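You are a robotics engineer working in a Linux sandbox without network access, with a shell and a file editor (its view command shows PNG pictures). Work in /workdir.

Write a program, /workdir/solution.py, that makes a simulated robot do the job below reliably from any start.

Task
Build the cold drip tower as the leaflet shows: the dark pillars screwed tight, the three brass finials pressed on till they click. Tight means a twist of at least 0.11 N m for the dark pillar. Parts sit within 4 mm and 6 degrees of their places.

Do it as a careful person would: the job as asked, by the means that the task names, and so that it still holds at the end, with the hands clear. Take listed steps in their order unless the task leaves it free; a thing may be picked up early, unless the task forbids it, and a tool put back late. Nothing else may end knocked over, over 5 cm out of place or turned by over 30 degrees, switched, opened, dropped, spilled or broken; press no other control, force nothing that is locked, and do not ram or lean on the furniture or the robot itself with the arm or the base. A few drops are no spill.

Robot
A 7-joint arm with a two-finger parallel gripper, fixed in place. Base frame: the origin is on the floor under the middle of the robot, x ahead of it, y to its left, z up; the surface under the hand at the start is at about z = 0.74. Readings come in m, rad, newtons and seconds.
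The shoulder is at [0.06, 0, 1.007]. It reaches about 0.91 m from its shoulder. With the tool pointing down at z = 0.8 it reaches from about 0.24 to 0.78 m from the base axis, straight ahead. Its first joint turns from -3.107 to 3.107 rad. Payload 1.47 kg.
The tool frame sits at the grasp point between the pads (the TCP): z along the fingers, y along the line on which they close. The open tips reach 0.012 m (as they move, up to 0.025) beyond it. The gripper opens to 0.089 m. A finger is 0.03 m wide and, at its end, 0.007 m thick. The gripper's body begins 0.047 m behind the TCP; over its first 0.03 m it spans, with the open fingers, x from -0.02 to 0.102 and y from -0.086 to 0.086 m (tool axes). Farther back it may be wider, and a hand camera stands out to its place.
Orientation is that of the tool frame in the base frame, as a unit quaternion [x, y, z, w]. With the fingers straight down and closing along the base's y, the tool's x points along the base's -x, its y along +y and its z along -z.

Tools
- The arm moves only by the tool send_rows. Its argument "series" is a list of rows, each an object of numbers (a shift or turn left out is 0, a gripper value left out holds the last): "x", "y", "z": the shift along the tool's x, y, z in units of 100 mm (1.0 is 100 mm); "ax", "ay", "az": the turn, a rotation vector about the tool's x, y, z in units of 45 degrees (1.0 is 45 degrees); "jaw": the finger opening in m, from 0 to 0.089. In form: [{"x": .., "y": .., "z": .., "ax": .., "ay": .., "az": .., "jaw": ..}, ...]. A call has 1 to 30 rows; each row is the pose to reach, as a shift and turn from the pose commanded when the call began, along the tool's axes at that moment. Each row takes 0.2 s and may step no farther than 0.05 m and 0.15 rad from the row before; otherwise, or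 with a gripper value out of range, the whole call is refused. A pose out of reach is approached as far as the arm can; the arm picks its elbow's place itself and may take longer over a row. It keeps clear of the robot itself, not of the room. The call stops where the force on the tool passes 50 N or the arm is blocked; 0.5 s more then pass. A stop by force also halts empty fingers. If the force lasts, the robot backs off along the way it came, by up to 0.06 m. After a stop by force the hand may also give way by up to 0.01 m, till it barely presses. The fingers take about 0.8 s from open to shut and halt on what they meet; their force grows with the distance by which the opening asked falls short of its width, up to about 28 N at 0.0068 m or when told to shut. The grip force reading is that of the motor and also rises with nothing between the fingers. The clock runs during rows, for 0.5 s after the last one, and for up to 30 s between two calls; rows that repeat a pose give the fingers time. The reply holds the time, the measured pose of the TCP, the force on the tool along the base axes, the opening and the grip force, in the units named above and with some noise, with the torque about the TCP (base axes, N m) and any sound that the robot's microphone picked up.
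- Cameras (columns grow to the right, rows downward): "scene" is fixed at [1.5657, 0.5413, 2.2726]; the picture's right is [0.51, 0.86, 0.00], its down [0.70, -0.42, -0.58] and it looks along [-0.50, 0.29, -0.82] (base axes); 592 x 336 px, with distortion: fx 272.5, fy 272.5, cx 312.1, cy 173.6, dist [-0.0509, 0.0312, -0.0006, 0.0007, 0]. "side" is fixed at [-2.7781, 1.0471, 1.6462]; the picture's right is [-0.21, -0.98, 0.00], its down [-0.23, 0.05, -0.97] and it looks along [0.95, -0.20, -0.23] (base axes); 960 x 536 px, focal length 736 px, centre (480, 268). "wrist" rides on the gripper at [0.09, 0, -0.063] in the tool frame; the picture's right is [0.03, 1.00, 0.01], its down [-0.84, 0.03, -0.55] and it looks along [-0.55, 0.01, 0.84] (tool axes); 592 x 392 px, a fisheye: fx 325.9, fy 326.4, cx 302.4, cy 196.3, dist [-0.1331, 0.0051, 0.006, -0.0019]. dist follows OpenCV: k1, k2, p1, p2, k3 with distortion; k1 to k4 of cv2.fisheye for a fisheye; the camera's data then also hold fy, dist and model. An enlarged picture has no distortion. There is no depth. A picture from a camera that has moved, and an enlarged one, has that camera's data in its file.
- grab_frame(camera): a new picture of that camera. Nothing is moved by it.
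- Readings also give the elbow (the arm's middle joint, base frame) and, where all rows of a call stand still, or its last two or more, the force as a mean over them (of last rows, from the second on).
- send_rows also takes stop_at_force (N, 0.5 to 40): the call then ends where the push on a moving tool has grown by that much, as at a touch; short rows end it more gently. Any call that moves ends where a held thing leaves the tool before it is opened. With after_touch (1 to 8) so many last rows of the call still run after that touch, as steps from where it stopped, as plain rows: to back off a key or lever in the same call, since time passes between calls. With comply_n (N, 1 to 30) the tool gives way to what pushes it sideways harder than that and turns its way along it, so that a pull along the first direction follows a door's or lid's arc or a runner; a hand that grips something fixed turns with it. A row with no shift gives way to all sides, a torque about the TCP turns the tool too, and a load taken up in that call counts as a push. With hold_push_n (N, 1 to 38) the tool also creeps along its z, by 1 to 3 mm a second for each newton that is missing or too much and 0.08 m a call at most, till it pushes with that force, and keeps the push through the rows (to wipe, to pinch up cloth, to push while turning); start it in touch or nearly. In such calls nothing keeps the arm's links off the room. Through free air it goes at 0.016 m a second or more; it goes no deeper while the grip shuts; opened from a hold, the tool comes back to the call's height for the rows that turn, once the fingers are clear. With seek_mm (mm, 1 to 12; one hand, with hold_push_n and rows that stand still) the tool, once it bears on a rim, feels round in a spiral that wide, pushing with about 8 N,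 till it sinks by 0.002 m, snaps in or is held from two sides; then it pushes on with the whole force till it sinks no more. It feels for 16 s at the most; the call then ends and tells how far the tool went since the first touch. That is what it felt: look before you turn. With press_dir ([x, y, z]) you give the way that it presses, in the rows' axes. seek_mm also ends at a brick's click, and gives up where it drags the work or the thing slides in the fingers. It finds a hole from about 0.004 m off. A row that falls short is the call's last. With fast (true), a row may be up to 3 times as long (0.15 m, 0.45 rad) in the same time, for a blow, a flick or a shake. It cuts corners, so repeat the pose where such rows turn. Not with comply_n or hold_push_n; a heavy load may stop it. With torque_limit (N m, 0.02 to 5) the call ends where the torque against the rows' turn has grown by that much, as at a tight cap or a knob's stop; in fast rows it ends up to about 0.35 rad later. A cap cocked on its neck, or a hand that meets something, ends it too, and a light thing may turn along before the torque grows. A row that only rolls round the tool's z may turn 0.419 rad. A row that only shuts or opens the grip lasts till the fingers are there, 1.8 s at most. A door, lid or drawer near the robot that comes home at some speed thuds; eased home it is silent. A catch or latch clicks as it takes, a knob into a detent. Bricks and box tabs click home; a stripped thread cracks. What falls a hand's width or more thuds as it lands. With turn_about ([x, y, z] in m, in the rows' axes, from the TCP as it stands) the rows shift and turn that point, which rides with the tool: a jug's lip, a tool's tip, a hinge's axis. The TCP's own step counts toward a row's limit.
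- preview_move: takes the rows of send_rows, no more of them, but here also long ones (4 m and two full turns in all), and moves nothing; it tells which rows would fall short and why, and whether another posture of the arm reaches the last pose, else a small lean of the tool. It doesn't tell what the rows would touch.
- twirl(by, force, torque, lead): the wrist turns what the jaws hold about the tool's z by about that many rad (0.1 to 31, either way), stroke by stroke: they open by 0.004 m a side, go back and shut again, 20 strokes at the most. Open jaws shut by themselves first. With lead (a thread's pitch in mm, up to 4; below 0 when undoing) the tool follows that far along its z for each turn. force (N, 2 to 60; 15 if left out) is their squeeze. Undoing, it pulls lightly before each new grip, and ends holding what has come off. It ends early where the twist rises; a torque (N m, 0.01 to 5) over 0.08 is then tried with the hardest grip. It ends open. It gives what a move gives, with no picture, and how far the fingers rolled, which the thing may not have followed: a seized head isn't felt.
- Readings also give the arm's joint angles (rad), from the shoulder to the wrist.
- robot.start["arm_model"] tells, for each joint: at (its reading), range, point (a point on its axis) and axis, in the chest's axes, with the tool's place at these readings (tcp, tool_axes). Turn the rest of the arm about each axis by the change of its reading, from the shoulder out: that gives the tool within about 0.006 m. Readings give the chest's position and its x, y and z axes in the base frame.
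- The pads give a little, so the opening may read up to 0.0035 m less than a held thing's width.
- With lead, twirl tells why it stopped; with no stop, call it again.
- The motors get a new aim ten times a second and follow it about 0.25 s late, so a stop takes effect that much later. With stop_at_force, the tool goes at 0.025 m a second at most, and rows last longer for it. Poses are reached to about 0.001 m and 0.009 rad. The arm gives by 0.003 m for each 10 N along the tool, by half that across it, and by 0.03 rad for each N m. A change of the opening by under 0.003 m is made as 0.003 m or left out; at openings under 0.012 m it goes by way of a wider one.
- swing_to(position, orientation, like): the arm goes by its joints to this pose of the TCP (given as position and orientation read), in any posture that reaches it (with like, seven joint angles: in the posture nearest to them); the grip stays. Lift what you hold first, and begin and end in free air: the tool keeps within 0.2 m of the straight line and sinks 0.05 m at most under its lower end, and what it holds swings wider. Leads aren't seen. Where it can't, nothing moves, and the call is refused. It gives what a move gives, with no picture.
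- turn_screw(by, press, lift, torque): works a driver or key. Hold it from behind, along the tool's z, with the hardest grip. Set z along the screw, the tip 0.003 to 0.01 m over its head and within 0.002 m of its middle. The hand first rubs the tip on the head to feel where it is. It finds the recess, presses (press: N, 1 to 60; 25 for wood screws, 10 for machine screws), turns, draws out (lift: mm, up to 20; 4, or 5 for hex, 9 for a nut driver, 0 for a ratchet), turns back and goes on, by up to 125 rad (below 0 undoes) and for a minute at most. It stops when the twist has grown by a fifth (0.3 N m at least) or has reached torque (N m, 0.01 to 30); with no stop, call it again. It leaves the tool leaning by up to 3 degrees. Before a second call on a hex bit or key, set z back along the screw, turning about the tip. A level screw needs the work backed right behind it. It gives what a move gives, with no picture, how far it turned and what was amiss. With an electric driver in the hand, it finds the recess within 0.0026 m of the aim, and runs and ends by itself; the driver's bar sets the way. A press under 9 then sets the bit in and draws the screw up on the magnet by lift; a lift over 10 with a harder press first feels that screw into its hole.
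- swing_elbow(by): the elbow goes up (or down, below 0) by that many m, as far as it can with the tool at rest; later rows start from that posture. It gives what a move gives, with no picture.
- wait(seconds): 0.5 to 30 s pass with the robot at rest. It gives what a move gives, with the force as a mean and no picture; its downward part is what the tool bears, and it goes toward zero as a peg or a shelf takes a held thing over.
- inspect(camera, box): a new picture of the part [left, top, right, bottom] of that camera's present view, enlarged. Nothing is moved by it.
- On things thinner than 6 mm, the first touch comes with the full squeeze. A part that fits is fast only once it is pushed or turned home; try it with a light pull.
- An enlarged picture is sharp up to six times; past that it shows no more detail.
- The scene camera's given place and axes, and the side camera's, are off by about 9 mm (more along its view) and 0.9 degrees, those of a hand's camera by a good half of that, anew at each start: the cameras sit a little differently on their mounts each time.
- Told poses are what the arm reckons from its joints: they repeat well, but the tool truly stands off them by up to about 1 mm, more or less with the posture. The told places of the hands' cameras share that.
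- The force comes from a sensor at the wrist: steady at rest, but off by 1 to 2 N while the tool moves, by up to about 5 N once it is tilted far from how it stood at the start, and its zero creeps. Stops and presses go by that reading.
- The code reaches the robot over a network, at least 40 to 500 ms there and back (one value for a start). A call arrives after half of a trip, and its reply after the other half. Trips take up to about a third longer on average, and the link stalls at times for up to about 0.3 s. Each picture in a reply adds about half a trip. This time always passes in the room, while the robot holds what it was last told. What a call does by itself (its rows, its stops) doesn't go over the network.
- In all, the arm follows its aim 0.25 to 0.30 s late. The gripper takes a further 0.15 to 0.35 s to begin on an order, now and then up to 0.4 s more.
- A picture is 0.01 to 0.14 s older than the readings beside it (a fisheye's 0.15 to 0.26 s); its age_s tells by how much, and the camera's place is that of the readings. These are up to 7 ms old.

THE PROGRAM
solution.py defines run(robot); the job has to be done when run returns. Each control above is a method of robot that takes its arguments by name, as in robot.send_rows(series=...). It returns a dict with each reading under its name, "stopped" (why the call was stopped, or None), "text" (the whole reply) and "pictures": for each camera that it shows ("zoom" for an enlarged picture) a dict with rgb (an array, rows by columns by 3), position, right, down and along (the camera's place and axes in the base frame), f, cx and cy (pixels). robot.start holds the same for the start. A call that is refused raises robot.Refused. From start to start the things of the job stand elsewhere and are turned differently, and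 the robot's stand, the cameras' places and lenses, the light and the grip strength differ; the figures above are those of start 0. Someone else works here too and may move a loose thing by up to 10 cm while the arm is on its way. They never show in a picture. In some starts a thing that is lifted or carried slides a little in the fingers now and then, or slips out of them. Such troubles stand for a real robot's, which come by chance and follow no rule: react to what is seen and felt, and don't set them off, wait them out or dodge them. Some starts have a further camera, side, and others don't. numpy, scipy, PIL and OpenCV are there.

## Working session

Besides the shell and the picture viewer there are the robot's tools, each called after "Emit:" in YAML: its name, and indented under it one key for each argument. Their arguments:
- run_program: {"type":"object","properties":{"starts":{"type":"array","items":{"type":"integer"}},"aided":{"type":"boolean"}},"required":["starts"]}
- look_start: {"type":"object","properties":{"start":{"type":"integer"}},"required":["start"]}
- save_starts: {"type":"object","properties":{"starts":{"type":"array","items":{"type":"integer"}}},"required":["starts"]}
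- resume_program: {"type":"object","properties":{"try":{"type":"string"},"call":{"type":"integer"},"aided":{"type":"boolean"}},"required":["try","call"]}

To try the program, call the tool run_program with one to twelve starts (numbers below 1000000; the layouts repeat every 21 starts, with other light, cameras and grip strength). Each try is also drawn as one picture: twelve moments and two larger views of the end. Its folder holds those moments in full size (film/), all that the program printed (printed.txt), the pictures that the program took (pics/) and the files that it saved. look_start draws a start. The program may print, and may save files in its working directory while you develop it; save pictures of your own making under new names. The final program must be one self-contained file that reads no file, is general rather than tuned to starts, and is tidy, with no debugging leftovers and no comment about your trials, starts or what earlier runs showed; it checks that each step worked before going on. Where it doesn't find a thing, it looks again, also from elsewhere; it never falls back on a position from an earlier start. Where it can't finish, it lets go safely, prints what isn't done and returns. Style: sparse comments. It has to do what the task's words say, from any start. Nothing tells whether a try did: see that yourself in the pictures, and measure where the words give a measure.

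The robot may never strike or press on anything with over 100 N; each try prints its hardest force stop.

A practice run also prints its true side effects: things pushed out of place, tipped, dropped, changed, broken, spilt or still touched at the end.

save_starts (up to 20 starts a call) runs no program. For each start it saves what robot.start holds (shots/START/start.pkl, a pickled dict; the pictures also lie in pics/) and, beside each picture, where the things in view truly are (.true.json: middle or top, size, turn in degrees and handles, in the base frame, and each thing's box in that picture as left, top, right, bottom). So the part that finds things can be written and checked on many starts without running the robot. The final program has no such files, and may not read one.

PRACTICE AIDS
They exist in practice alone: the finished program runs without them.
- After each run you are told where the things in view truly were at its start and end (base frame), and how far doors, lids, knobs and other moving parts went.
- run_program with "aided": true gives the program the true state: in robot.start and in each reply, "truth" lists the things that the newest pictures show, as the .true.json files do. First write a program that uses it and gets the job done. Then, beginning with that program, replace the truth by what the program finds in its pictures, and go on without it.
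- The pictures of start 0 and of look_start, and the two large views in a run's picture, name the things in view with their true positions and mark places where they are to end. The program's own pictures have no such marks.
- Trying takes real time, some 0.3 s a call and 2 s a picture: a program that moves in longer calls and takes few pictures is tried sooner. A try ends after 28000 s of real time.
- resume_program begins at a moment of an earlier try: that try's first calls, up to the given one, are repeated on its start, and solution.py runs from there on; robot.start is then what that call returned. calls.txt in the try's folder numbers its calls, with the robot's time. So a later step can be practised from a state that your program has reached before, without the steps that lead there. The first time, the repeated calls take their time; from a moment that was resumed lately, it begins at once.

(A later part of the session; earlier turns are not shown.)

```bash
cd /workdir && cat src/50_eye.py
```

```text
# ---------------------------------------------------------------- finding things

class Eye:
    def __init__(self, hand):
        self.hand, self.robot, self.room, self.arm = hand, hand.robot, hand.room, hand.arm
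        self.mount = np.zeros(6)
        self.neutral = 0.0         # the warmth of the table's colour
        self.stations = []         # poses over the table, each with what was first seen from there
        self.rejected = []         # guesses that proved wrong
        picture, (origin, axes) = self.robot.start["pictures"]["wrist"], hand.pose
        on_tool = {name: np.array(picture[name]) @ axes for name in ("right", "down", "along")}
        self.lens = View({**picture, **on_tool, "position": (picture["position"] - origin) @ axes}, self.mount)

    def view(self, picture):
        view, finger = View(picture, self.mount), finger_balls(self.hand.opening)
        for side in (-1, 1):
            view.hide(self.hand.pose[0] + (finger_corners(self.hand.opening) * [1, side, 1]) @ self.hand.pose[1].T)
            for ball in carried(finger[-3:] * [1, side, 1, 1], self.hand.pose):
                view.hide(ball[:3] + ball[3] * spokes(12, unit(view.origin - ball[:3])))
        return view

    def frame(self):
        return self.view(self.robot.grab_frame(camera="wrist")["pictures"]["wrist"])

    def zoom(self, parts, margin=0.02):
        balls = np.vstack([part.seen_from(self.hand.pose).balls() for part in parts])
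        balls = balls[self.lens.facing(balls[:, :3])]
        if not len(balls):
            return self.frame()
        pixels = self.lens.project(balls[:, :3])
        spread = ((balls[:, 3] + margin) / self.lens.pixel_size(balls[:, :3]))[:, None]
        rows, columns = self.lens.clear.shape
        limits = np.array([[0.15 * columns, 0], [0.85 * columns, rows]])
        low, high = np.clip([(pixels - spread).min(0), (pixels + spread).max(0)], *limits)
        middle = np.clip((low + high) / 2, limits[0] + 60, limits[1] - 60)
        box = np.r_[np.minimum(low, middle - 60), np.maximum(high, middle + 60)]
        return self.view(self.robot.inspect(camera="wrist", box=box.tolist())["pictures"]["zoom"])

    def viewpoint(self, point, distance, roll=0.0, lean=0.0, aside=0.0):
        axes = tool_axes(self.arm.azimuth(point) + roll, lean)
        return point - axes @ (self.lens.origin + self.lens.axes @ unit(np.array([aside, -0.2, 1])) * distance), axes

    def go(self, pose):
        """Tries to bring the open hand to this viewpoint."""
        if not self.hand.fits(pose, OPEN):
            return False
        self.hand.travel(pose, OPEN)
        return True

    def sweep(self, azimuths, radius, height):
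        """Frames of the table at this distance from the shoulder, taken from above."""
        pitch = angle_between(self.lens.axes[:, 2], UP) + 0.05 + np.arctan2(min(radius - 0.52, 0), height)
        if abs(self.arm.azimuth(self.hand.pose[0]) - azimuths[-1]) < abs(azimuths[-1] - azimuths[0]) / 2:
            azimuths = azimuths[::-1]
        views = []
        for azimuth in azimuths:
            axes = tool_axes(azimuth, pitch)
            camera = self.arm.place(azimuth, max(radius, 0.52), self.room.table + height)
            if self.go((camera - axes @ self.lens.origin, axes)):
                views.append(self.frame())
                self.stations.append((self.hand.aim, views[-1]))
        return views

    def survey(self):
        """Finds the base, sets the camera right by it, and takes stock of the kit."""
        room = self.room
        room.fixtures, room.loose, self.stations = [post(room.table * UP, 0.3, 2)], [], []
        for azimuths in (np.arange(-70, 111, 20), np.arange(-160, 161, 16)):
            views = self.sweep(np.radians(azimuths), 0.52, 0.48)
            base = self.find_base(views)
            if base:
                break
        else:
            raise Trouble("the base is not to be seen")
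        room.fixtures = [post(room.table * UP, 0.19, 2)] + leaflet_cylinders(stereo_points(views), room.table)
        sights = self.sight_inserts(base, [(0.42, 0, 0.4, 0), (0.36, 0, 0.2, 0.35), (0.36, 0, 0.2, -0.35),
                                           (0.35, 1.5, 0.5, 0), (0.36, 2.1, 0, 0), (0.35, -1.5, 0.5, 0)])
        base = self.calibrate(base, sights)
        views += self.sweep(self.arm.azimuth(base.foot) + np.radians(np.arange(-45, 66, 22)), 0.6, 0.45)
        self.take_stock(views)
        points = stereo_points(views)
        room.fixtures = leaflet_cylinders(points, room.table)
        room.fixtures += self.clutter(points)
        sights += self.sight_inserts(base, [(0.24, -2.1, 0, 0), (0.22, -1, 0.2, 0), (0.21, 0, 0, 0),
                                            (0.22, 1, 0.2, 0), (0.24, 2.1, 0, 0)])
        self.calibrate(base, sights)
        room.homes = [copy.copy(part) for part in room.loose]

    def find_base(self, views):
        self.neutral = np.percentile([view.warmth[150:300, 200:400] for view in views], 25)
        shifts = disc(0.8, 5 * MM)
        guesses = [Part(BASE, size * MM, at_height(self.arm.shoulder, self.room.table)) for size in (0.91, 0.97, 1.03, 1.09)]
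        found = search(guesses, views, shifts[norm(shifts) > 0.25], 8 * MM, self.neutral)
        return found[0] if found and found[0].score > 0.4 else None

    def sight_inserts(self, base, viewpoints):
        """Views of the base, each with the arm's joints and the pixels of the three inserts."""
        sights = []
        for viewpoint in viewpoints:
            if not self.go(self.viewpoint(base.top, *viewpoint)):
                continue
            views = [self.zoom([base], 0.012)]
            guesses = [Part(BASE, base.size * scale, base.foot) for scale in np.arange(0.92, 1.09, 0.02)]
            seen = search(guesses, views, disc(0.026, 2 * MM), 3 * MM)[0]
            seen = refine(seen, views, [5 * MM, 5 * MM, 0.01, 0.01, 0.01, 0], 3 * MM)
            seen = refine(spin_to_holes(seen, views), views, [3 * MM, 3 * MM, 5 * MM, 0.01, 0.01, 0.03])
            if seen.score > 0.6:
                inserts = [refine(Part(INSERT, seen.size, place, seen.axes), views, [MM, MM, 0, 0, 0, 0], MM).foot
                           for place in seen.pillar_places(28)]
                sights.append((views[0], self.hand.joints, views[0].project(np.array(inserts)), seen))
        return sights

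    def calibrate(self, base, sights):
        """Solves for the camera's mount, the base's place and the kit's scale, allowing for joint errors."""
        if len(sights) < 3:
            raise Trouble("the base is not seen well enough")

        def misses(state):
            inserts, errors = state[6:9] + state[9] * heading(state[10] + THIRDS), []
            for view, joints, pixels, _ in sights:
                view.remount(state[:6])
                (told, _, told_axes), (true, _, true_axes) = self.arm.forward(joints), self.arm.forward(joints + state[11:])
                skew = true_axes @ told_axes.T
                view.origin, view.axes = true[-1] + skew @ (view.origin - told[-1]), skew @ view.axes
                error = min((np.roll(pixels, k, 0) - view.project(inserts) for k in range(3)), key=np.linalg.norm)
                errors.append(error * view.pixel_size(state[6:9]))
            return np.r_[np.ravel(errors) / (0.15 * MM), state[:6] / 0.008, state[11:] / 0.0012]

        spin = bearing(sights[0][3].axes[:, 0])
        state = np.r_[self.mount, base.at(28), PITCH_RADIUS * base.size, spin, np.zeros(7)]
        state = least_squares(misses, state, x_scale=0.01).x
        if np.std(misses(state)) > 4:
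            raise Trouble("the views of the base do not agree")
        size = state[9] / PITCH_RADIUS
        base = Part(BASE, size, state[6:9] - 28 * size * UP, turn(state[10] * UP))
        for part in self.room.loose:
            part.size, part.foot = size, part.foot + (base.foot[2] - self.room.table) * UP
        self.mount, self.room.table, self.room.tower = state[:6], base.foot[2], [base]
        for view in [self.lens] + [view for _, view in self.stations]:
            view.remount(self.mount)
        return base

    def clutter(self, points):
        """Posts for whatever stands on the table besides the parts."""
        room, known = self.room, self.room.cylinders()
        points = np.array([point for point in points
                           if point[2] < room.table + 0.3 and clearance(np.r_[point, 0], known) > 0.035])
        posts = [post(at_height(point, room.table), point[2] - room.table + 0.01, 0.015)
                 for point in points if (norm(points - point) < 0.025).sum() > 3]
        for part in room.loose:
            if part.kind in (DARK, PALE, CUP) and not part.lying:
                posts.append(post(at_height(part.foot, room.table), 20 * part.size, 0.045))
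            if part.kind is CUP and not part.lying:
                posts.append(post(at_height(part.foot, room.table), 57 * part.size, 27 * part.size))
        return posts

    def resting_ways(self, kind, height, lying):
        """The part as it may rest this high over the table, with its middle over the origin."""
        size = self.room.tower[0].size
        part = Part(kind, size, (self.room.table + height * size) * UP)
        axes = np.sin(kind.on_side) * spokes(16) + np.cos(kind.on_side) * UP
        return [part.pointed(part.at(kind.radius - 0.4), axis) for axis in axes] if lying else [part]

    def places(self, middle, radius, step=3 * MM):
        places = at_height(middle, 0) + disc(radius, step)
        reach = self.arm.reach(places)
        aside = wrap(self.arm.azimuth(places) - self.arm.azimuth(self.room.tower[0].foot))
        return places[(reach > 0.17) & (reach < 0.92) & (np.abs(aside) < 1.45)]

    def take_stock(self, views):
        room = self.room
        for kind in KIT:
            board = [part.foot for part in room.loose if part.kind is DARK and kind in (CUP, PALE)]
            places = self.places(np.median(board, 0), 0.22) if board else self.places(room.tower[0].foot, 0.72)
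            found = self.candidates(self.resting_ways(kind, kind.rest, kind is FINIAL), views, places, kind.count + 4)
            room.loose += [part for part in found[:kind.count] if part.score > (0.2 if board else 0.3)]

    def candidates(self, guesses, views, places, count):
        """The likeliest parts at these places that are none of the known ones, the best first."""
        kind, found = guesses[0].kind, []
        places = places[self.unoccupied(guesses[0], places)]
        if kind is FINIAL:
            views = [view.silhouettes(at_height(view.origin, self.room.table), self.neutral) for view in views]
        for part in search(guesses, views, places, 4 * MM, self.neutral, count):
            part = refine(part, nearest(views, part.middle), self.slack(part), 3 * MM)
            tint = tint_scores(part[None], views, self.neutral)[0]
            part.score = edge_scores(part[None], views, 2 * MM)[0] * min(1, tint / 0.7)
            if kind in (DARK, PALE) and (shade(part, nearest(views, part.middle)) < -0.3) != (kind is DARK):
                part.score *= 0.7
            found.append(part)
        return sorted(found, key=lambda part: -part.score)

    def strays(self, lost, views, places):
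        """Poses that the part may have where the views show most new edges."""
        room, found = self.room, []
        spots, total = places + (room.table + 0.7 * lost.radius) * UP, 0
        for view in views:
            edges = view.edge_field(1)
            blur = 0.35 * lost.kind.height * lost.size / view.pixel_size(at_height(view.origin, room.table))
            edges = cv2.GaussianBlur(np.dstack([norm(edges[..., :2]), view.clear]), (0, 0), blur)
            total += lookup(edges, view.project(spots[None]))[0] * (unit(spots - view.origin) @ view.axes[:, 2:] > 0.7)
        novelty = total[:, 0] / (total[:, 1] + 0.5) / (0.3 + norm((spots - lost.middle)[:, :2]))
        for _ in range(6):
            spot = spots[novelty.argmax()]
            novelty[norm(spots - spot) < 0.03 + 0.4 * lost.kind.height * lost.size] = 0
            found += hunt(lost, nearest(views, spot), at_height(spot, room.table), 0.04, 1)
        return found

    def seek(self, lost):
        """Looks for a part that is not where it was, first about that place and then all over the table."""
        room, kind, views, changes = self.room, lost.kind, [], []
        stations = sorted((station for station in self.stations if self.hand.fits(station[0], OPEN)),
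                          key=lambda station: norm((station[1].origin - lost.middle)[:2]))
        for batch, radius in ((stations[:5], 0.25), (stations[5:], 1.2)):
            for pose, earlier in sorted(batch, key=lambda station: self.arm.azimuth(station[0][0])):
                self.go(pose)
                views.append(self.frame().without(room.tower[1:]))
                changes.append(views[-1].since(earlier, room.table))
            guesses = self.strays(lost, changes, self.places(lost.middle, radius, 0.01))
            for way in {(kind.rest, False), (0, kind is FINIAL)}:
                guesses += self.candidates(self.resting_ways(kind, *way), views, self.places(lost.middle, radius), 4)
            for guess in guesses:
                guess.score *= (not self.is_other(guess, lost)) * 0.7 ** self.rejections(guess)
            guesses = [guess for guess in sorted(guesses, key=lambda guess: -guess.score)[:4] if guess.score > 0.25]
            if norm((lost.middle - room.plate.foot)[:2]) < 0.15:
                guesses += [lost.resting(spot, UP) for spot in room.plate.top + 0.05 * spokes(3)]
            tried = []
            for guess in guesses:
                if all(norm(guess.middle - other.middle) > 0.015 for other in tried):
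                    if seen := self.examine(guess):
                        return room.loose.insert(0, seen)
                    tried.append(guess)
            self.rejected += tried

    def find(self, kind):
        """A loose part of this kind; when none is known, the table is searched from more and more places."""
        base = self.room.tower[0]
        for radius, height in ((0.42, 0.58), (0.66, 0.42), (None, None)):
            if part := next((part for part in self.room.loose if part.kind is kind), None):
                return part
            if radius:
                self.sweep(self.arm.azimuth(base.foot) + np.radians(np.arange(-60, 81, 20)), radius, height)
                self.seek(Part(kind, base.size, base.foot))
        raise Stuck(f"no {kind.name} is to be seen")

    def rejections(self, part):
        return sum(other.kind is part.kind and norm(other.middle - part.middle) < 0.015 for other in self.rejected)

    def unoccupied(self, part, shifts):
        """For each shift, whether the part would be clear of the known parts there."""
        free = np.ones(len(shifts), bool)
        for other in self.room.loose + self.room.tower:
            near = np.flatnonzero(norm(part.middle + shifts - other.middle) < 0.2)
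            balls = np.c_[part.middle + shifts[near], np.full(len(near), 0.65 * part.radius)]
            free[near] &= gaps(balls, other.cylinders()) > 0
        return free

    def is_other(self, seen, part):
        """Whether what was taken for the part is another one that is known."""
        inside = (clearance(np.r_[seen.middle, 2 * MM], other.cylinders()) < 0 for other in self.room.loose if other is not part)
        return any(inside) or any(norm(other.middle - seen.middle) < 0.012 for other in self.room.tower)

    @staticmethod
    def slack(part):
        """How far a loose part may be off its resting way."""
        if part.kind is SHELF:
            return [5 * MM, 5 * MM, 5 * MM, 0.1, 0.1, 0.03]
        return [4 * MM, 4 * MM, 0.1 * MM, 0.002, 0.002, 0.2 * part.lying]

    def confirm(self, part):
        """Looks closely at a loose part below the hand; gives it as it is seen, or None."""
        views, guesses, fits = [self.zoom([part], 0.025)], [part], []
        if part.kind is FINIAL:
            views = [views[0].silhouettes(part.middle, np.percentile(views[0].warmth, 30))]
            guesses = [part.nudged(np.r_[0, 0, 0, angle * UP]) for angle in np.arange(24) * np.pi / 12]
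        for guess in [part] + search(guesses, views, disc(0.022, MM), 1.5 * MM):
            if part.kind is SHELF:
                guess = spin_to_holes(refine(guess, views, self.slack(part), 6 * MM), views)
            fits.append(refine(guess, views, self.slack(part)))
        seen = max(fits, key=lambda fit: fit.score)
        sure = seen.score > (0.8 if part.kind is FINIAL else 0.6)
        return seen if sure and not self.is_other(seen, part) else None

    def examine(self, part):
        """Looks at a part from all round; gives it as it lies, any way up, or None."""
        room, views, fits = self.room, [], []
        for roll in (-2.3, -0.8, 0.8, 2.3):
            poses = (self.viewpoint(part.middle, far, roll, lean) for far in (0.27, 0.34, 0.42) for lean in (-0.1, 0.2, 0.5, -0.4))
            if any(map(self.go, poses)):
                view = self.zoom([part], 0.03 + 0.3 * part.kind.height * part.size)
                views.append(view.without([other for other in room.tower if other.top[2] > part.middle[2] + 0.03
                                           and norm(other.top - view.origin) < norm(part.middle - view.origin)]))
        if len(views) < 2:
            return None
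        choices = [views]
        if part.kind is FINIAL:
            choices.append([view.silhouettes(part.middle, np.percentile(view.warmth, 30)) for view in views])
        for views in choices:
            guesses = hunt(part, views, at_height(part.middle, max(part.bottom - 0.012, room.table)), 0.04, 2)
            for guess in guesses[:1]:
                guesses += hunt(part, views, at_height(guess.middle, max(guess.bottom, room.table) - 3 * MM), 0.014, 2)
            for guess in guesses:
                seen = refine(spin_to_holes(guess, views) if part.kind is SHELF else guess, views, [3 * MM] * 3 + [0.1] * 3)
                if seen.bottom > room.table - 0.2 * seen.radius - 3 * MM and not self.is_other(seen, part):
                    fits.append(seen.placed(seen.foot, score=(guess.score + seen.score) / 2))
        seen = max(fits, key=lambda fit: fit.score - 0.01 * fit.tilt, default=None)
        return seen if seen and seen.score > (0.5 if part.kind in GLASS else 0.78 if part.kind is FINIAL else 0.65) else None

    def measure(self, part, tilt=0.0005):
        """Looks closely at a part of the tower; gives it as it is seen about its place, or None."""
        covers = [other for other in self.room.tower if other.foot[2] > part.foot[2] + 5 * MM and other.top[2] > part.top[2]]
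        views = [self.zoom([part], 0.01).without(covers + self.hand.load)]
        slack = [3 * MM, 3 * MM] + ([MM, tilt, tilt, 0.05] if part.kind.holes else [0, tilt, tilt, 0])
        guesses = [part] + search([part], views, disc(0.012, MM), 1.5 * MM)
        fits = [refine(guess, views, slack) for guess in guesses]
        seen = fits[1] if fits[1].score > fits[0].score + 0.1 else fits[0]
        seen.foot[2] = part.foot[2]
        return seen if seen.score > 0.5 and views[0].origin[2] > part.top[2] + 0.02 else None

    def track(self):
        """Sets the whole tower right by its topmost plate; tells whether that is seen."""
        if seen := self.measure(self.room.plate):
            self.room.move_tower(seen)
        return bool(seen)

    def check_tower(self):
        """Looks down at the tower, which may have been shifted or turned."""
        plate = self.room.plate
        if not any(self.go(self.viewpoint(plate.top, far, 0, lean)) for far in (0.3, 0.36, 0.44) for lean in (0, 0.3, 0.6)):
            raise Trouble("the tower cannot be looked at")
        views = [self.frame().without(self.hand.load)]
        seen = search([plate], views, disc(0.14, 2 * MM), 3 * MM)[0]
        seen = refine(seen, views, [3 * MM, 3 * MM, 0, 0, 0, 0], 3 * MM)
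        pillars = [part for part in self.room.tower if part.kind in (DARK, PALE)]
        if pillars:
            angles = np.radians(np.arange(-180, 180))
            turns = turn(angles[:, None] * UP)
            fits = [edge_scores(part.placed(seen.foot + turns @ (part.foot - plate.foot)), views, 2 * MM) for part in pillars]
            seen.axes = turns[np.argmax(np.mean(fits, 0) - 0.03 * np.abs(angles))] @ plate.axes
        if seen.score > 0.45:
            self.room.move_tower(seen if pillars else spin_to_holes(seen, views))
        self.track()

    def measure_held(self):
        """Sees how the part sits in the fingers, where it may have slid or swung."""
        hand = self.hand
        part, axes = hand.held.carried(hand.pose), hand.pose[1]
        views = [self.zoom([part], 0.012)]
        slack = [MM, 0.5 * MM, MM, 0.004, 0.02, 0.03 * (part.kind is SHELF)]
        seen = refine(part, views, slack, frame=axes)
        if seen.score < 0.75:
            pivot = hand.pose[0] + (fingertip(hand.opening) - 8 * MM) * axes[:, 2]
            swings = [turn(angle * axes[:, 1]) for angle in np.arange(-0.3, 0.31, 0.03)]
            swung = [part.placed(pivot + swing @ (part.foot - pivot), swing @ part.axes) for swing in swings]
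            slides = [MM * (down * -UP + across * np.cross(UP, axes[:, 1])) for down in range(-4, 56) for across in range(-2, 3)]
            other = refine(search(swung, views, np.array(slides), 1.5 * MM)[0], views, slack, frame=axes)
            seen = other if other.score > max(seen.score + 0.12, 0.62) else seen
        if seen.score > 0.45:
            hand.held = seen.seen_from(hand.pose)
```

```bash
cd /workdir && sed -n 1,260p src/60_build.py
```

```text
# ---------------------------------------------------------------- building

SPINS = np.arange(36) * np.pi / 18
LEANS = (0, 0.15, -0.15, 0.3, -0.3, 0.45, -0.45, 0.6, 0.8, 1.0, 1.25)
TIGHT = 0.15


@dataclass(eq=False)
class Seat:
    """Where a part belongs: on these parts of the tower, with its foot at this height of the first."""
    kind: Kind
    on: list
    height: float
    hole: int = None

    def target(self):
        first = self.on[0]
        if self.hole is not None:
            return Part(self.kind, first.size, first.pillar_places(self.height)[self.hole])
        studs = np.array([part.top for part in self.on])
        middle = studs.mean(0)
        spin = np.angle(np.exp(3j * bearing(studs - middle)).sum()) / 3
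        return Part(self.kind, first.size, at_height(middle, first.at(self.height)[2]), turn(spin * UP))

    def holds(self, part):
        off = part.middle - self.target().middle
        return norm(off[:2]) < 3.5 * MM and abs(off[2]) < (3 + self.kind.proud) * MM and part.tilt < 0.08


def pose_for(part, held, spin=0.0):
    """The pose of the tool that has the held part where this one is."""
    axes = part.axes @ turn(spin * UP) @ held.axes.T
    return part.foot - axes @ held.foot, axes


def level_spins(part, held):
    """The spins about the part's axis at which the fingers close on a level line."""
    if not part.lying:
        return SPINS
    return bearing(np.cross(part.axis, UP) @ part.axes) - bearing(held.axes[1]) + np.array([0, np.pi])


def grips(part):
    """Ways to hold the part as it lies, the best first: their costs, the part in the tool frame, and its width."""
    shelf, found = part.kind is SHELF, []
    tilts = (part.tilt, -part.tilt) if part.lying and not shelf else (np.pi * round(part.tilt / np.pi),)
    points = np.array([(x, 0, -depth) for x in np.arange(-12.5, 13, 2.5) * (not shelf) for depth in range(4, 15)]) * MM
    corners = np.array([-EX, EX]) * 15 * MM - points[:, None]
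    for (rank, (width, height, floor)), lean, tilt in itertools.product(enumerate(part.kind.holds), LEANS, tilts):
        width, pitch = width * part.size, wrap(lean + tilt)
        axes = tool_axes(0.0, pitch).T
        past_floor = (floor - height) * part.size - (corners @ axes[:, 2]).min(1)
        past_bottom = part.bottom + 1.5 * MM - part.at(height)[2] - (corners @ tool_axes(0.0, lean)[2]).min(1)
        excess = np.maximum(np.maximum(past_floor, past_bottom), 0)
        flaws = (0.03 * points[:, 2] + 0.04 * np.abs(points[:, 0]) + 0.3 * excess) / MM
        cost = 0.8 * rank + 3 * abs(lean) + 0.3 * (lean < 0) + 2 * max(-pitch - 0.45, 0) + 0.3 * flaws.min()
        for side in (-1, 1) if shelf else (0,):
            point = points[flaws.argmin()] + [0, side * (part.radius - width / 2), fingertip(width)]
            found.append((cost, part.placed(point - height * part.size * axes[:, 2], axes), width))
    return sorted(found, key=lambda grip: grip[0])


class Builder:
    def __init__(self, robot):
        self.robot, self.room = robot, Room()
        self.hand = Hand(robot, self.room)
        self.eye = Eye(self.hand)
        self.origin = None         # the held part as it lay
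        self.missing = None        # a part that is no longer where it was
        self.goal = self.hand.aim  # the pose that the hand last made for
        self.failed = []           # the goals at which the present step went wrong
        self.rolled = 0.0          # how far the present pillar is screwed in

    def best_pose(self, part, held, width, spins, rise):
        """The cost and pose of the tool that suit best to hold the part in its place, or None."""
        hand, others, options = self.hand, self.room.cylinders(without=part), []
        opened = hand_balls(width + 0.014 * (width > 0))
        balls, poses = np.vstack([opened, hand_balls(width)]), [pose_for(part, held, spin) for spin in spins]
        leans = np.array([angle_between(pose[1][:, 2], -UP) for pose in poses])
        for pose, lean in zip(poses, leans - leans.min()):
            if clearance(carried(balls, pose), others) > -MM:
                room = np.array([clearance(carried(balls, shifted(pose, lift * UP)), others[1:]) for lift in (0, 0.015)])
                doubt = sum(np.exp(-norm(place - pose[0]) / 0.02) * (axes[:, 1] @ pose[1][:, 1]) ** 8 for place, axes in self.failed)
                options.append((0.15 * hand.arm.attitude(pose)[0] ** 2 + np.exp(-room / (6 * MM)).sum() + 3 * lean + doubt, pose))
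        for cost, pose in sorted(options, key=lambda option: option[0]):
            passing = np.vstack([carried(opened, shifted(pose, lift * UP)) for lift in np.arange(0, 0.15, 0.01)])
            hindered = clearance(passing, others) < -MM or part.kind is not SHELF and clearance(passing, part.cylinders()) < -2 * MM
            joints = None if hindered else hand.posture(pose, others)
            approaches = hand.approaches(shifted(pose, rise * UP), joints, np.vstack([balls, held.balls()]), others)
            if joints is not None and next(approaches, None) is not None:
                return cost + abs(joints[2]), pose
        return None

    def seat_pose(self, target, held, width):
        spins = THIRDS if target.kind is SHELF else level_spins(target, held)
        return self.best_pose(target, held, width, spins, target.entry + 0.025)

    def plan_grip(self, part, target=None):
        """The best pose of the tool and width to take the part such that it can be brought to the target, or None."""
        least, best = np.inf, None
        for cost, held, width in grips(part):
            spins = SPINS if part.kind is SHELF else level_spins(part, held)
            taking = cost < least and self.best_pose(part, held, width, spins, 0.05)
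            putting = taking and (self.seat_pose(target, part.seen_from(taking[1]), width) if target else taking)
            if putting and cost + taking[0] + putting[0] < least:
                least, best = cost + taking[0] + putting[0], (taking[1], width)
        return best

    def hover(self, pose, least, opening=None):
        """Goes to the lowest free pose at least so far above this one, or else as high as the arm reaches."""
        self.goal, seed = pose, self.hand.posture(pose, self.room.cylinders())
        for rise in np.r_[least + np.arange(0, 0.3, 0.01), np.arange(least, 0, -0.01)]:
            if self.hand.fits(shifted(pose, rise * UP), opening, seed):
                return self.hand.travel(shifted(pose, rise * UP), opening, seed)
        raise Trouble("there is no room for the hand")

    def look_down_on(self, part, pose):
        self.hover(pose, part.top[2] - pose[0][2] + (0.13 if part.kind is SHELF else 0.07), OPEN)

    def locate(self, part, target):
        """Goes over a loose part for this target and sees just where it lies."""
        for _ in range(4):
            plan = self.plan_grip(part, target) or self.plan_grip(part)
            if plan:
                self.look_down_on(part, plan[0])
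            confirmed = plan and self.eye.confirm(part)
            seen = confirmed or self.eye.examine(part)
            if not seen:
                self.disown(part)
                raise Trouble(f"there is no {part.kind.name} where one seemed to be")
            moved = norm(seen.foot - part.foot)
            part.update(seen)
            if moved < 6 * MM or not confirmed:
                break

    def disown(self, part):
        self.room.loose.remove(part)
        self.eye.rejected.append(part)
        self.missing = part

    def grasp(self, part, pose, width):
        """Closes the fingers on the part; gives the way back out."""
        hand, balls = self.hand, part.balls()
        above = part.axis if part.tilt < 0.3 or part.kind is SHELF else UP
        rise = ((balls[:, :3] - pose[0]) @ above + balls[:, 3]).max() + fingertip(width) + 7 * MM
        self.hover(pose, np.clip(hand.aim[0][2] - pose[0][2], rise, rise + 0.12), width + 0.016)
        hand.settle(shifted(pose, rise * above))
        if hand.feel(-rise * above) and (hand.pose[0] - pose[0]) @ above > 2.5 * MM:
            raise Trouble(f"a finger met something on the way to the {part.kind.name}")
        hand.grip(0)
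        if not -5 * MM < hand.opening - width < 2 * MM:
            hand.grip(max(width, hand.opening) + 0.016)
            raise Trouble(f"the fingers did not close on the {part.kind.name}")
        hand.clamp = hand.opening
        return above

    def pick(self, part, target, aside=False):
        """Lifts the part; where that grip will not bring it to the target, it is laid down elsewhere."""
        hand, direct = self.hand, not aside and self.plan_grip(part, target)
        plan = direct or self.plan_grip(part)
        if not plan:
            self.draw_out(part)
            raise Trouble(f"the {part.kind.name} cannot be gripped where it is")
        above = self.grasp(part, *plan)
        hand.held, self.origin = part.seen_from(plan[0]), part
        self.room.loose.remove(part)
        if hand.feel(0.03 * above, 8, 5 * MM):
            hand.line(plan[0])
            self.room.loose.append(part)
            self.release()
            self.disown(part)
            raise Trouble(f"what looked like the {part.kind.name} does not come up")
        if not direct:
            self.lay_down(self.better_place(target) or part)
            raise Trouble(f"the {part.kind.name} had to be laid anew")

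    def free_spots(self, part):
        """Spots amid the kit with room for the part and for the hand, the best first."""
        room = self.room
        taken = np.vstack([room.cylinders(without=part)[1:]] + [home.cylinders() for home in room.homes if home.kind.rest])
        spots = np.array([at_height((a.middle + b.middle) / 2, room.table) for a, b in itertools.combinations(room.homes, 2)])
        free = gaps(np.c_[spots + 0.02 * UP, np.full(len(spots), max(part.radius, norm(part.top - part.middle)))], taken)
        forearms = spots + np.linspace(0, 0.5, 6)[:, None, None] * (self.hand.arm.shoulder - spots)
        merits = 8 * np.minimum(free, 0.05) + 3 * norm((forearms - room.plate.foot)[..., :2]).min(0, initial=0.25)
        merits -= norm(spots - part.middle) + 2 * np.abs(self.hand.arm.reach(spots) - 0.48)
        return [spots[index] for index in np.argsort(-merits) if free[index] > 0.01]

    def overshadowed(self, part):
        """Whether the finished tower would keep the arm from the part."""
        room, base = self.room, self.room.tower[0]
        loose, room.loose = room.loose, [Part(TOWER, base.size, base.foot)]
        plan, room.loose = self.plan_grip(part), loose
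        return not plan

    def plan_stroke(self, part):
        """The pose and the shift with which the shut fingers draw the part into the open, from behind it or on it."""
        hand, others, body, fingers = self.hand, self.room.cylinders(without=part), part.balls(), hand_balls(0)
        lengths, ways = (0, 0.01, 0.03, 0.05), []
        for way in (unit(at_height(spot - part.middle, 0)) for spot in self.free_spots(part)):
            now, *later = (clearance(body + np.r_[length * way, 0], others[1:]) for length in lengths)
            if min(later) > min(now, 0) - 3 * MM and all(way @ other < 0.95 for other in ways):
                ways.append(way)
        for share, lean, way in itertools.product((1, 0.6, 0.3, 0), (0, 0.3, -0.3, 0.6, 0.9), ways[:5]):
            point = part.middle - share * (((part.middle - body[:, :3]) @ way + body[:, 3]).max() + 0.018) * way
            under = body[norm((body[:, :3] - point)[:, :2]) < body[:, 3] + 8 * MM]
            point[2] = (under[:, 2] + under[:, 3]).max(initial=max(part.bottom, self.room.table)) + 0.015 * abs(lean) + 2 * MM
            tools = sorted((tool_axes(spin, lean) for spin in SPINS[::2]), key=lambda axes: -abs(axes[:, 1] @ way))
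            for pose in ((point - fingertip(0) * axes[:, 2], axes) for axes in tools):
                stroke = [shifted(pose, length * way) for length in lengths]
                clear = all(clearance(carried(fingers, step), others) > 0 for step in stroke)
                joints = hand.posture(pose, others) if clear else None
                if (joints is not None and hand.posture(stroke[-1], others, joints) is not None
                        and next(hand.approaches(pose, joints, fingers, others), None) is not None):
                    return pose, lengths[-1] * way
        return None

    def draw_out(self, part):
        if stroke := self.plan_stroke(part):
            hand, (pose, shift) = self.hand, stroke
            self.hover(pose, 0.02, 0)
            hand.feel(pose[0] - hand.aim[0] - 5 * MM * UP, 2, 2 * MM)
            hand.feel(shift, 8)
            part.foot = part.foot + 0.6 * at_height(hand.pose[0] - pose[0], 0)
            hand.line(shifted(hand.aim, 0.02 * UP), 0.01)

    def better_place(self, target):
        """The held part as it can be laid on a free spot for another grip that brings it to the target, or None."""
        hand, part = self.hand, self.origin
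        axes = [UP] * (part.kind not in (DARK, PALE, CUP))
        axes += list(np.sin(part.kind.on_side) * spokes(8) + np.cos(part.kind.on_side) * UP) * (part.kind is not SHELF)
        for axis, spot in itertools.product(axes, self.free_spots(part)[:4]):
            laid = part.resting(spot, axis)
            if self.seat_pose(laid, hand.held, hand.clamp) and not self.overshadowed(laid) and self.plan_grip(laid, target):
                return laid
        return None

    def lay_down(self, part):
        self.bring(part)
        self.lower(part)
        self.room.loose.insert(0, part.placed(part.foot, self.hand.load[0].axes))
        self.release()

    def bring(self, target):
        """Carries the held part over its place and sees how it sits in the fingers by now."""
        plan = self.seat_pose(target, self.hand.held, self.hand.clamp)
        if not plan:
            raise Trouble(f"the place of the {target.kind.name} is out of reach")
        self.hover(plan[1], target.entry + 0.04)
        self.eye.measure_held()

    def aligned(self, target):
        """The pose next to the present one that has the held part at the target."""
        now = self.hand.load[0]
        spin = bearing(turn_onto(now.axis, target.axis) @ now.axes[:, 0] @ target.axes)
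        return pose_for(target, self.hand.held, spin - wrap(spin, THIRDS[1]) * (target.kind is SHELF))

    def lower(self, target):
        """Lowers the held part until it is felt to sit; where it lands on a rim, it is tried a little aside."""
        hand, entry, seated = self.hand, target.entry, target.kind.proud * target.size + 2 * MM
        for offset in np.vstack([np.zeros(3), 1.2 * MM * spokes(4), 2.4 * MM * spokes(7), 3.7 * MM * spokes(10)]):
```

```bash
cd /workdir && sed -n 260,490p src/60_build.py
```

```text
        for offset in np.vstack([np.zeros(3), 1.2 * MM * spokes(4), 2.4 * MM * spokes(7), 3.7 * MM * spokes(10)]):
            pose = self.aligned(target)
            hand.settle(shifted(pose, offset + (entry + 4 * MM) * UP), hand.held.foot)
            start = hand.aim
            for force in (4, 8, 14, 20):
                touched = hand.feel((pose[0][2] - hand.pose[0][2] - (5 + 0.4 * force) * MM) * UP, force, 2 * MM)
                short = hand.pose[0][2] - pose[0][2]
                if touched and (short < seated or force > 4 and short < min(seated + 3 * MM, entry - 3 * MM)):
                    return
                if short > entry - 2 * MM:
                    break
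            self.eye.measure_held()
            if touched and abs(hand.load[0].foot[2] - target.foot[2]) < seated:
                return
            hand.line(shifted(start, 0.01 * UP), 8 * MM)
            if not touched:
                break
        raise Trouble(f"the {target.kind.name} does not go into its place")

    def release(self):
        hand = self.hand
        hand.held = None
        hand.grip(max(hand.opening, hand.clamp + 0.012))
        hand.line(shifted(hand.aim, 0.02 * UP), 0.01)

    def put(self, seat):
        """Sets the held part into its seat and adds it to the tower; the fingers stay round it."""
        hand, eye, support = self.hand, self.eye, seat.on[0]
        if not seat.holds(hand.load[0]):
            self.bring(seat.target())
            if seat.kind is not SHELF and not eye.track() and not self.failed:
                raise Trouble("the tower is not where it was")
            if support.kind in (TUBE, GLOBE) and (seen := eye.measure(support)) and norm(seen.foot - support.foot) < 3 * MM:
                support.update(seen)
        hand.sounds, self.rolled = "", 0.0
        if not seat.holds(hand.load[0]):
            self.lower(seat.target())
        self.add(hand.load[0], seat)
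        hand.held = None

    def add(self, part, seat):
        foot = at_height(part.foot, seat.target().foot[2])
        self.room.tower.append(part.placed(foot, turn_onto(part.axis, UP) @ part.axes))

    def secure(self, seat):
        """Fastens the newest part of the tower as its kind needs, lets go, and checks it."""
        part = self.room.tower[-1]
        if part.kind is DARK:
            self.screw(part)
        self.release()
        if not (self.press(part) if part.kind is FINIAL else self.seen_seated(part, seat)):
            self.room.loose.insert(0, self.room.tower.pop())
            raise Trouble(f"the {part.kind.name} is not in its place")

    def seen_seated(self, part, seat):
        eye = self.eye
        self.look_down_on(part, self.hand.aim)
        for roll in (None, 1.2, -1.2):
            if roll is None or any(eye.go(eye.viewpoint(part.top, 0.22, roll, lean)) for lean in (0, 0.3, 0.6)):
                if (seen := eye.measure(part)) and seat.holds(seen):
                    part.update(seen)
                    return True
        return False

    def screw(self, pillar):
        """Screws a dark pillar in, held from straight above; one that binds early is backed out again."""
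        hand, (_, held, width) = self.hand, grips(pillar)[0]
        if abs(hand.opening - width) > 4 * MM or angle_between(hand.pose[1][:, 2], -UP) > 0.025:
            self.release()
            plan = self.best_pose(pillar, held, width, SPINS, 0.05)
            if not plan:
                raise Trouble("a dark pillar cannot be reached from above")
            self.grasp(pillar.placed(pillar.at(4)), shifted(plan[1], 4 * pillar.size * UP), width)
        for _ in range(3):
            hand.note(self.robot.twirl(by=22, force=15, torque=TIGHT, lead=1.25))
            self.rolled += abs(hand.reading["fingers rolled"])
            if "torque" in str(hand.reading["stopped"]):
                if self.rolled > 8:
                    return
                hand.note(self.robot.twirl(by=-self.rolled - 1, force=25, lead=-1.25))
                self.rolled = 0.0
        self.room.loose.insert(0, self.room.tower.pop())
        raise Trouble("a dark pillar does not come tight")

    def press(self, finial):
        """Presses a finial home with the side of the shut fingers until it is heard to snap."""
        hand, axes = self.hand, tool_axes(0.0, np.pi / 2).T
        under = finial.placed(np.array([-15, 0, 12]) * MM - FINIAL.height * finial.size * axes[:, 2], axes)
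        plan = self.best_pose(finial, under, 0, SPINS, 0.02)
        if not plan:
            raise Trouble("a finial cannot be reached to press it")
        self.hover(plan[1], 0.025, 0)
        hand.grip(0)
        hand.settle(shifted(plan[1], 8 * MM * UP))
        touched = hand.feel(-16 * MM * UP, step=2 * MM)
        for force in (12, 20, 28, 38, 38):
            if touched and not hand.snapped:
                hand.follow([hand.aim] * 6, hold_push_n=force, press_dir=(-UP @ hand.aim[1]).tolist())
        hand.line(shifted(hand.aim, 0.04 * UP), 8 * MM)
        hand.aim = hand.pose
        if touched and not hand.snapped:
            raise Trouble("a finial does not click")
        return touched

    def check_studs(self, seat):
        """Measures the pillars that are to carry a shelf, looking in between two of them."""
        eye, target = self.eye, seat.target()
        roll = wrap(bearing(target.axes[:, 0]) + np.pi - self.hand.arm.azimuth(target.foot), THIRDS[1])
        if any(eye.go(eye.viewpoint(target.foot, 0.23, roll, lean)) for lean in (0, 0.2, 0.4)):
            for pillar in seat.on:
                seen = eye.measure(pillar, tilt=0.015 if pillar.kind is PALE else 0.002)
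                if seen and seen.score > 0.7:
                    pillar.update(seen)

    def still_holding(self):
        hand = self.hand
        if hand.held:
            hand.clamp = 0
            hand.grip(0)
            hand.clamp = hand.opening
            if hand.opening < 4 * MM:
                self.missing, hand.held = hand.load[0], None
        return bool(hand.held)

    def recover(self, seat):
        """After a trouble: looks at the tower and for what is missing; a held part is laid down now and then."""
        if self.still_holding():
            self.eye.measure_held()
            if seat.holds(self.hand.load[0]):
                return
            if self.origin.kind is not seat.kind or len(self.failed) % 3 == 0:
                self.lay_down(self.better_place(seat.target()) or self.origin)
        else:
            self.release()
        self.eye.check_tower()
        if self.missing:
            self.eye.seek(self.missing)
            self.missing = None

    def clear_the_way(self):
        """Moves a part aside that would be out of reach behind the tower."""
        for part in self.room.loose:
            if not part.kind.rest and self.overshadowed(part):
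                target = Part(part.kind, part.size, self.room.tower[0].at(290))
                self.locate(part, target)
                self.pick(part, target, aside=True)

    def fetch(self, seat):
        """Takes a part for the seat into the fingers, unless it is found sitting there."""
        if seat.kind is PALE and seat.hole == 0 and len(self.failed) < 5:
            self.clear_the_way()
        if seat.kind is SHELF:
            self.check_studs(seat)
        part = self.eye.find(seat.kind)
        self.locate(part, seat.target())
        if seat.holds(part):
            self.room.loose.remove(part)
            self.add(part, seat)
        else:
            self.pick(part, seat.target())

    def install(self, seat):
        step, self.failed, self.hand.sounds = len(self.room.tower), [], ""
        while True:
            try:
                if self.failed:
                    self.recover(seat)
                if len(self.room.tower) == step and not self.hand.held:
                    self.fetch(seat)
                if self.hand.held:
                    self.put(seat)
                return self.secure(seat)
            except (Trouble, self.robot.Refused) as trouble:
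                self.failed.append(self.goal)
                if len(self.failed) > 10:
                    del self.room.tower[step:]
                    raise Stuck(trouble) from trouble

    def seats(self):
        """The steps of the leaflet that are still to do."""
        def placed(kind):
            return [part for part in self.room.tower if part.kind is kind]

        steps = [(DARK, placed(BASE), 18, hole) for hole in range(3)]
        steps += [(CARAFE, placed(BASE), 28), (SHELF, placed(DARK), 118),
                  (TUBE, placed(SHELF)[:1], -2), (BASKET, placed(TUBE), 25)]
        steps += [(PALE, placed(SHELF)[:1], 10, hole) for hole in range(3)] + [(SHELF, placed(PALE), 130)]
        steps += [(FINIAL, placed(SHELF)[1:], 10, hole) for hole in range(3)]
        steps += [(CUP, placed(SHELF)[1:], -24), (GLOBE, placed(CUP), 37), (COVER, placed(GLOBE), 95)]
        return [Seat(*step) for step in steps[len(self.room.tower[1:]):]]

    def build(self):
        for _ in range(3):
            with contextlib.suppress(Trouble):
                self.eye.survey()
                break
        else:
            raise Stuck("the base is not seen well enough")
        while seats := self.seats():
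            self.install(seats[0])

    def stand_clear(self):
        """Sets down whatever is still held and takes the hand away."""
        hand, regardless = self.hand, contextlib.suppress(Trouble, self.robot.Refused)
        with regardless:
            if self.still_holding():
                self.lay_down(self.origin)
        with regardless:
            if self.still_holding():
                hand.feel((self.room.table - hand.pose[0][2]) * UP)
                self.release()
        with regardless:
            azimuth = hand.arm.azimuth(hand.pose[0]) + 0.5
            self.hover((hand.arm.place(azimuth, 0.45, self.room.table), tool_axes(azimuth)), 0.45, OPEN)


def run(robot):
    builder = Builder(robot)
    try:
        builder.build()
        print("The tower is built.")
    except Stuck as reason:
        print(f"Stopped: {reason}. Not done: {', '.join(seat.kind.name for seat in builder.seats())}.")
    builder.stand_clear()
```

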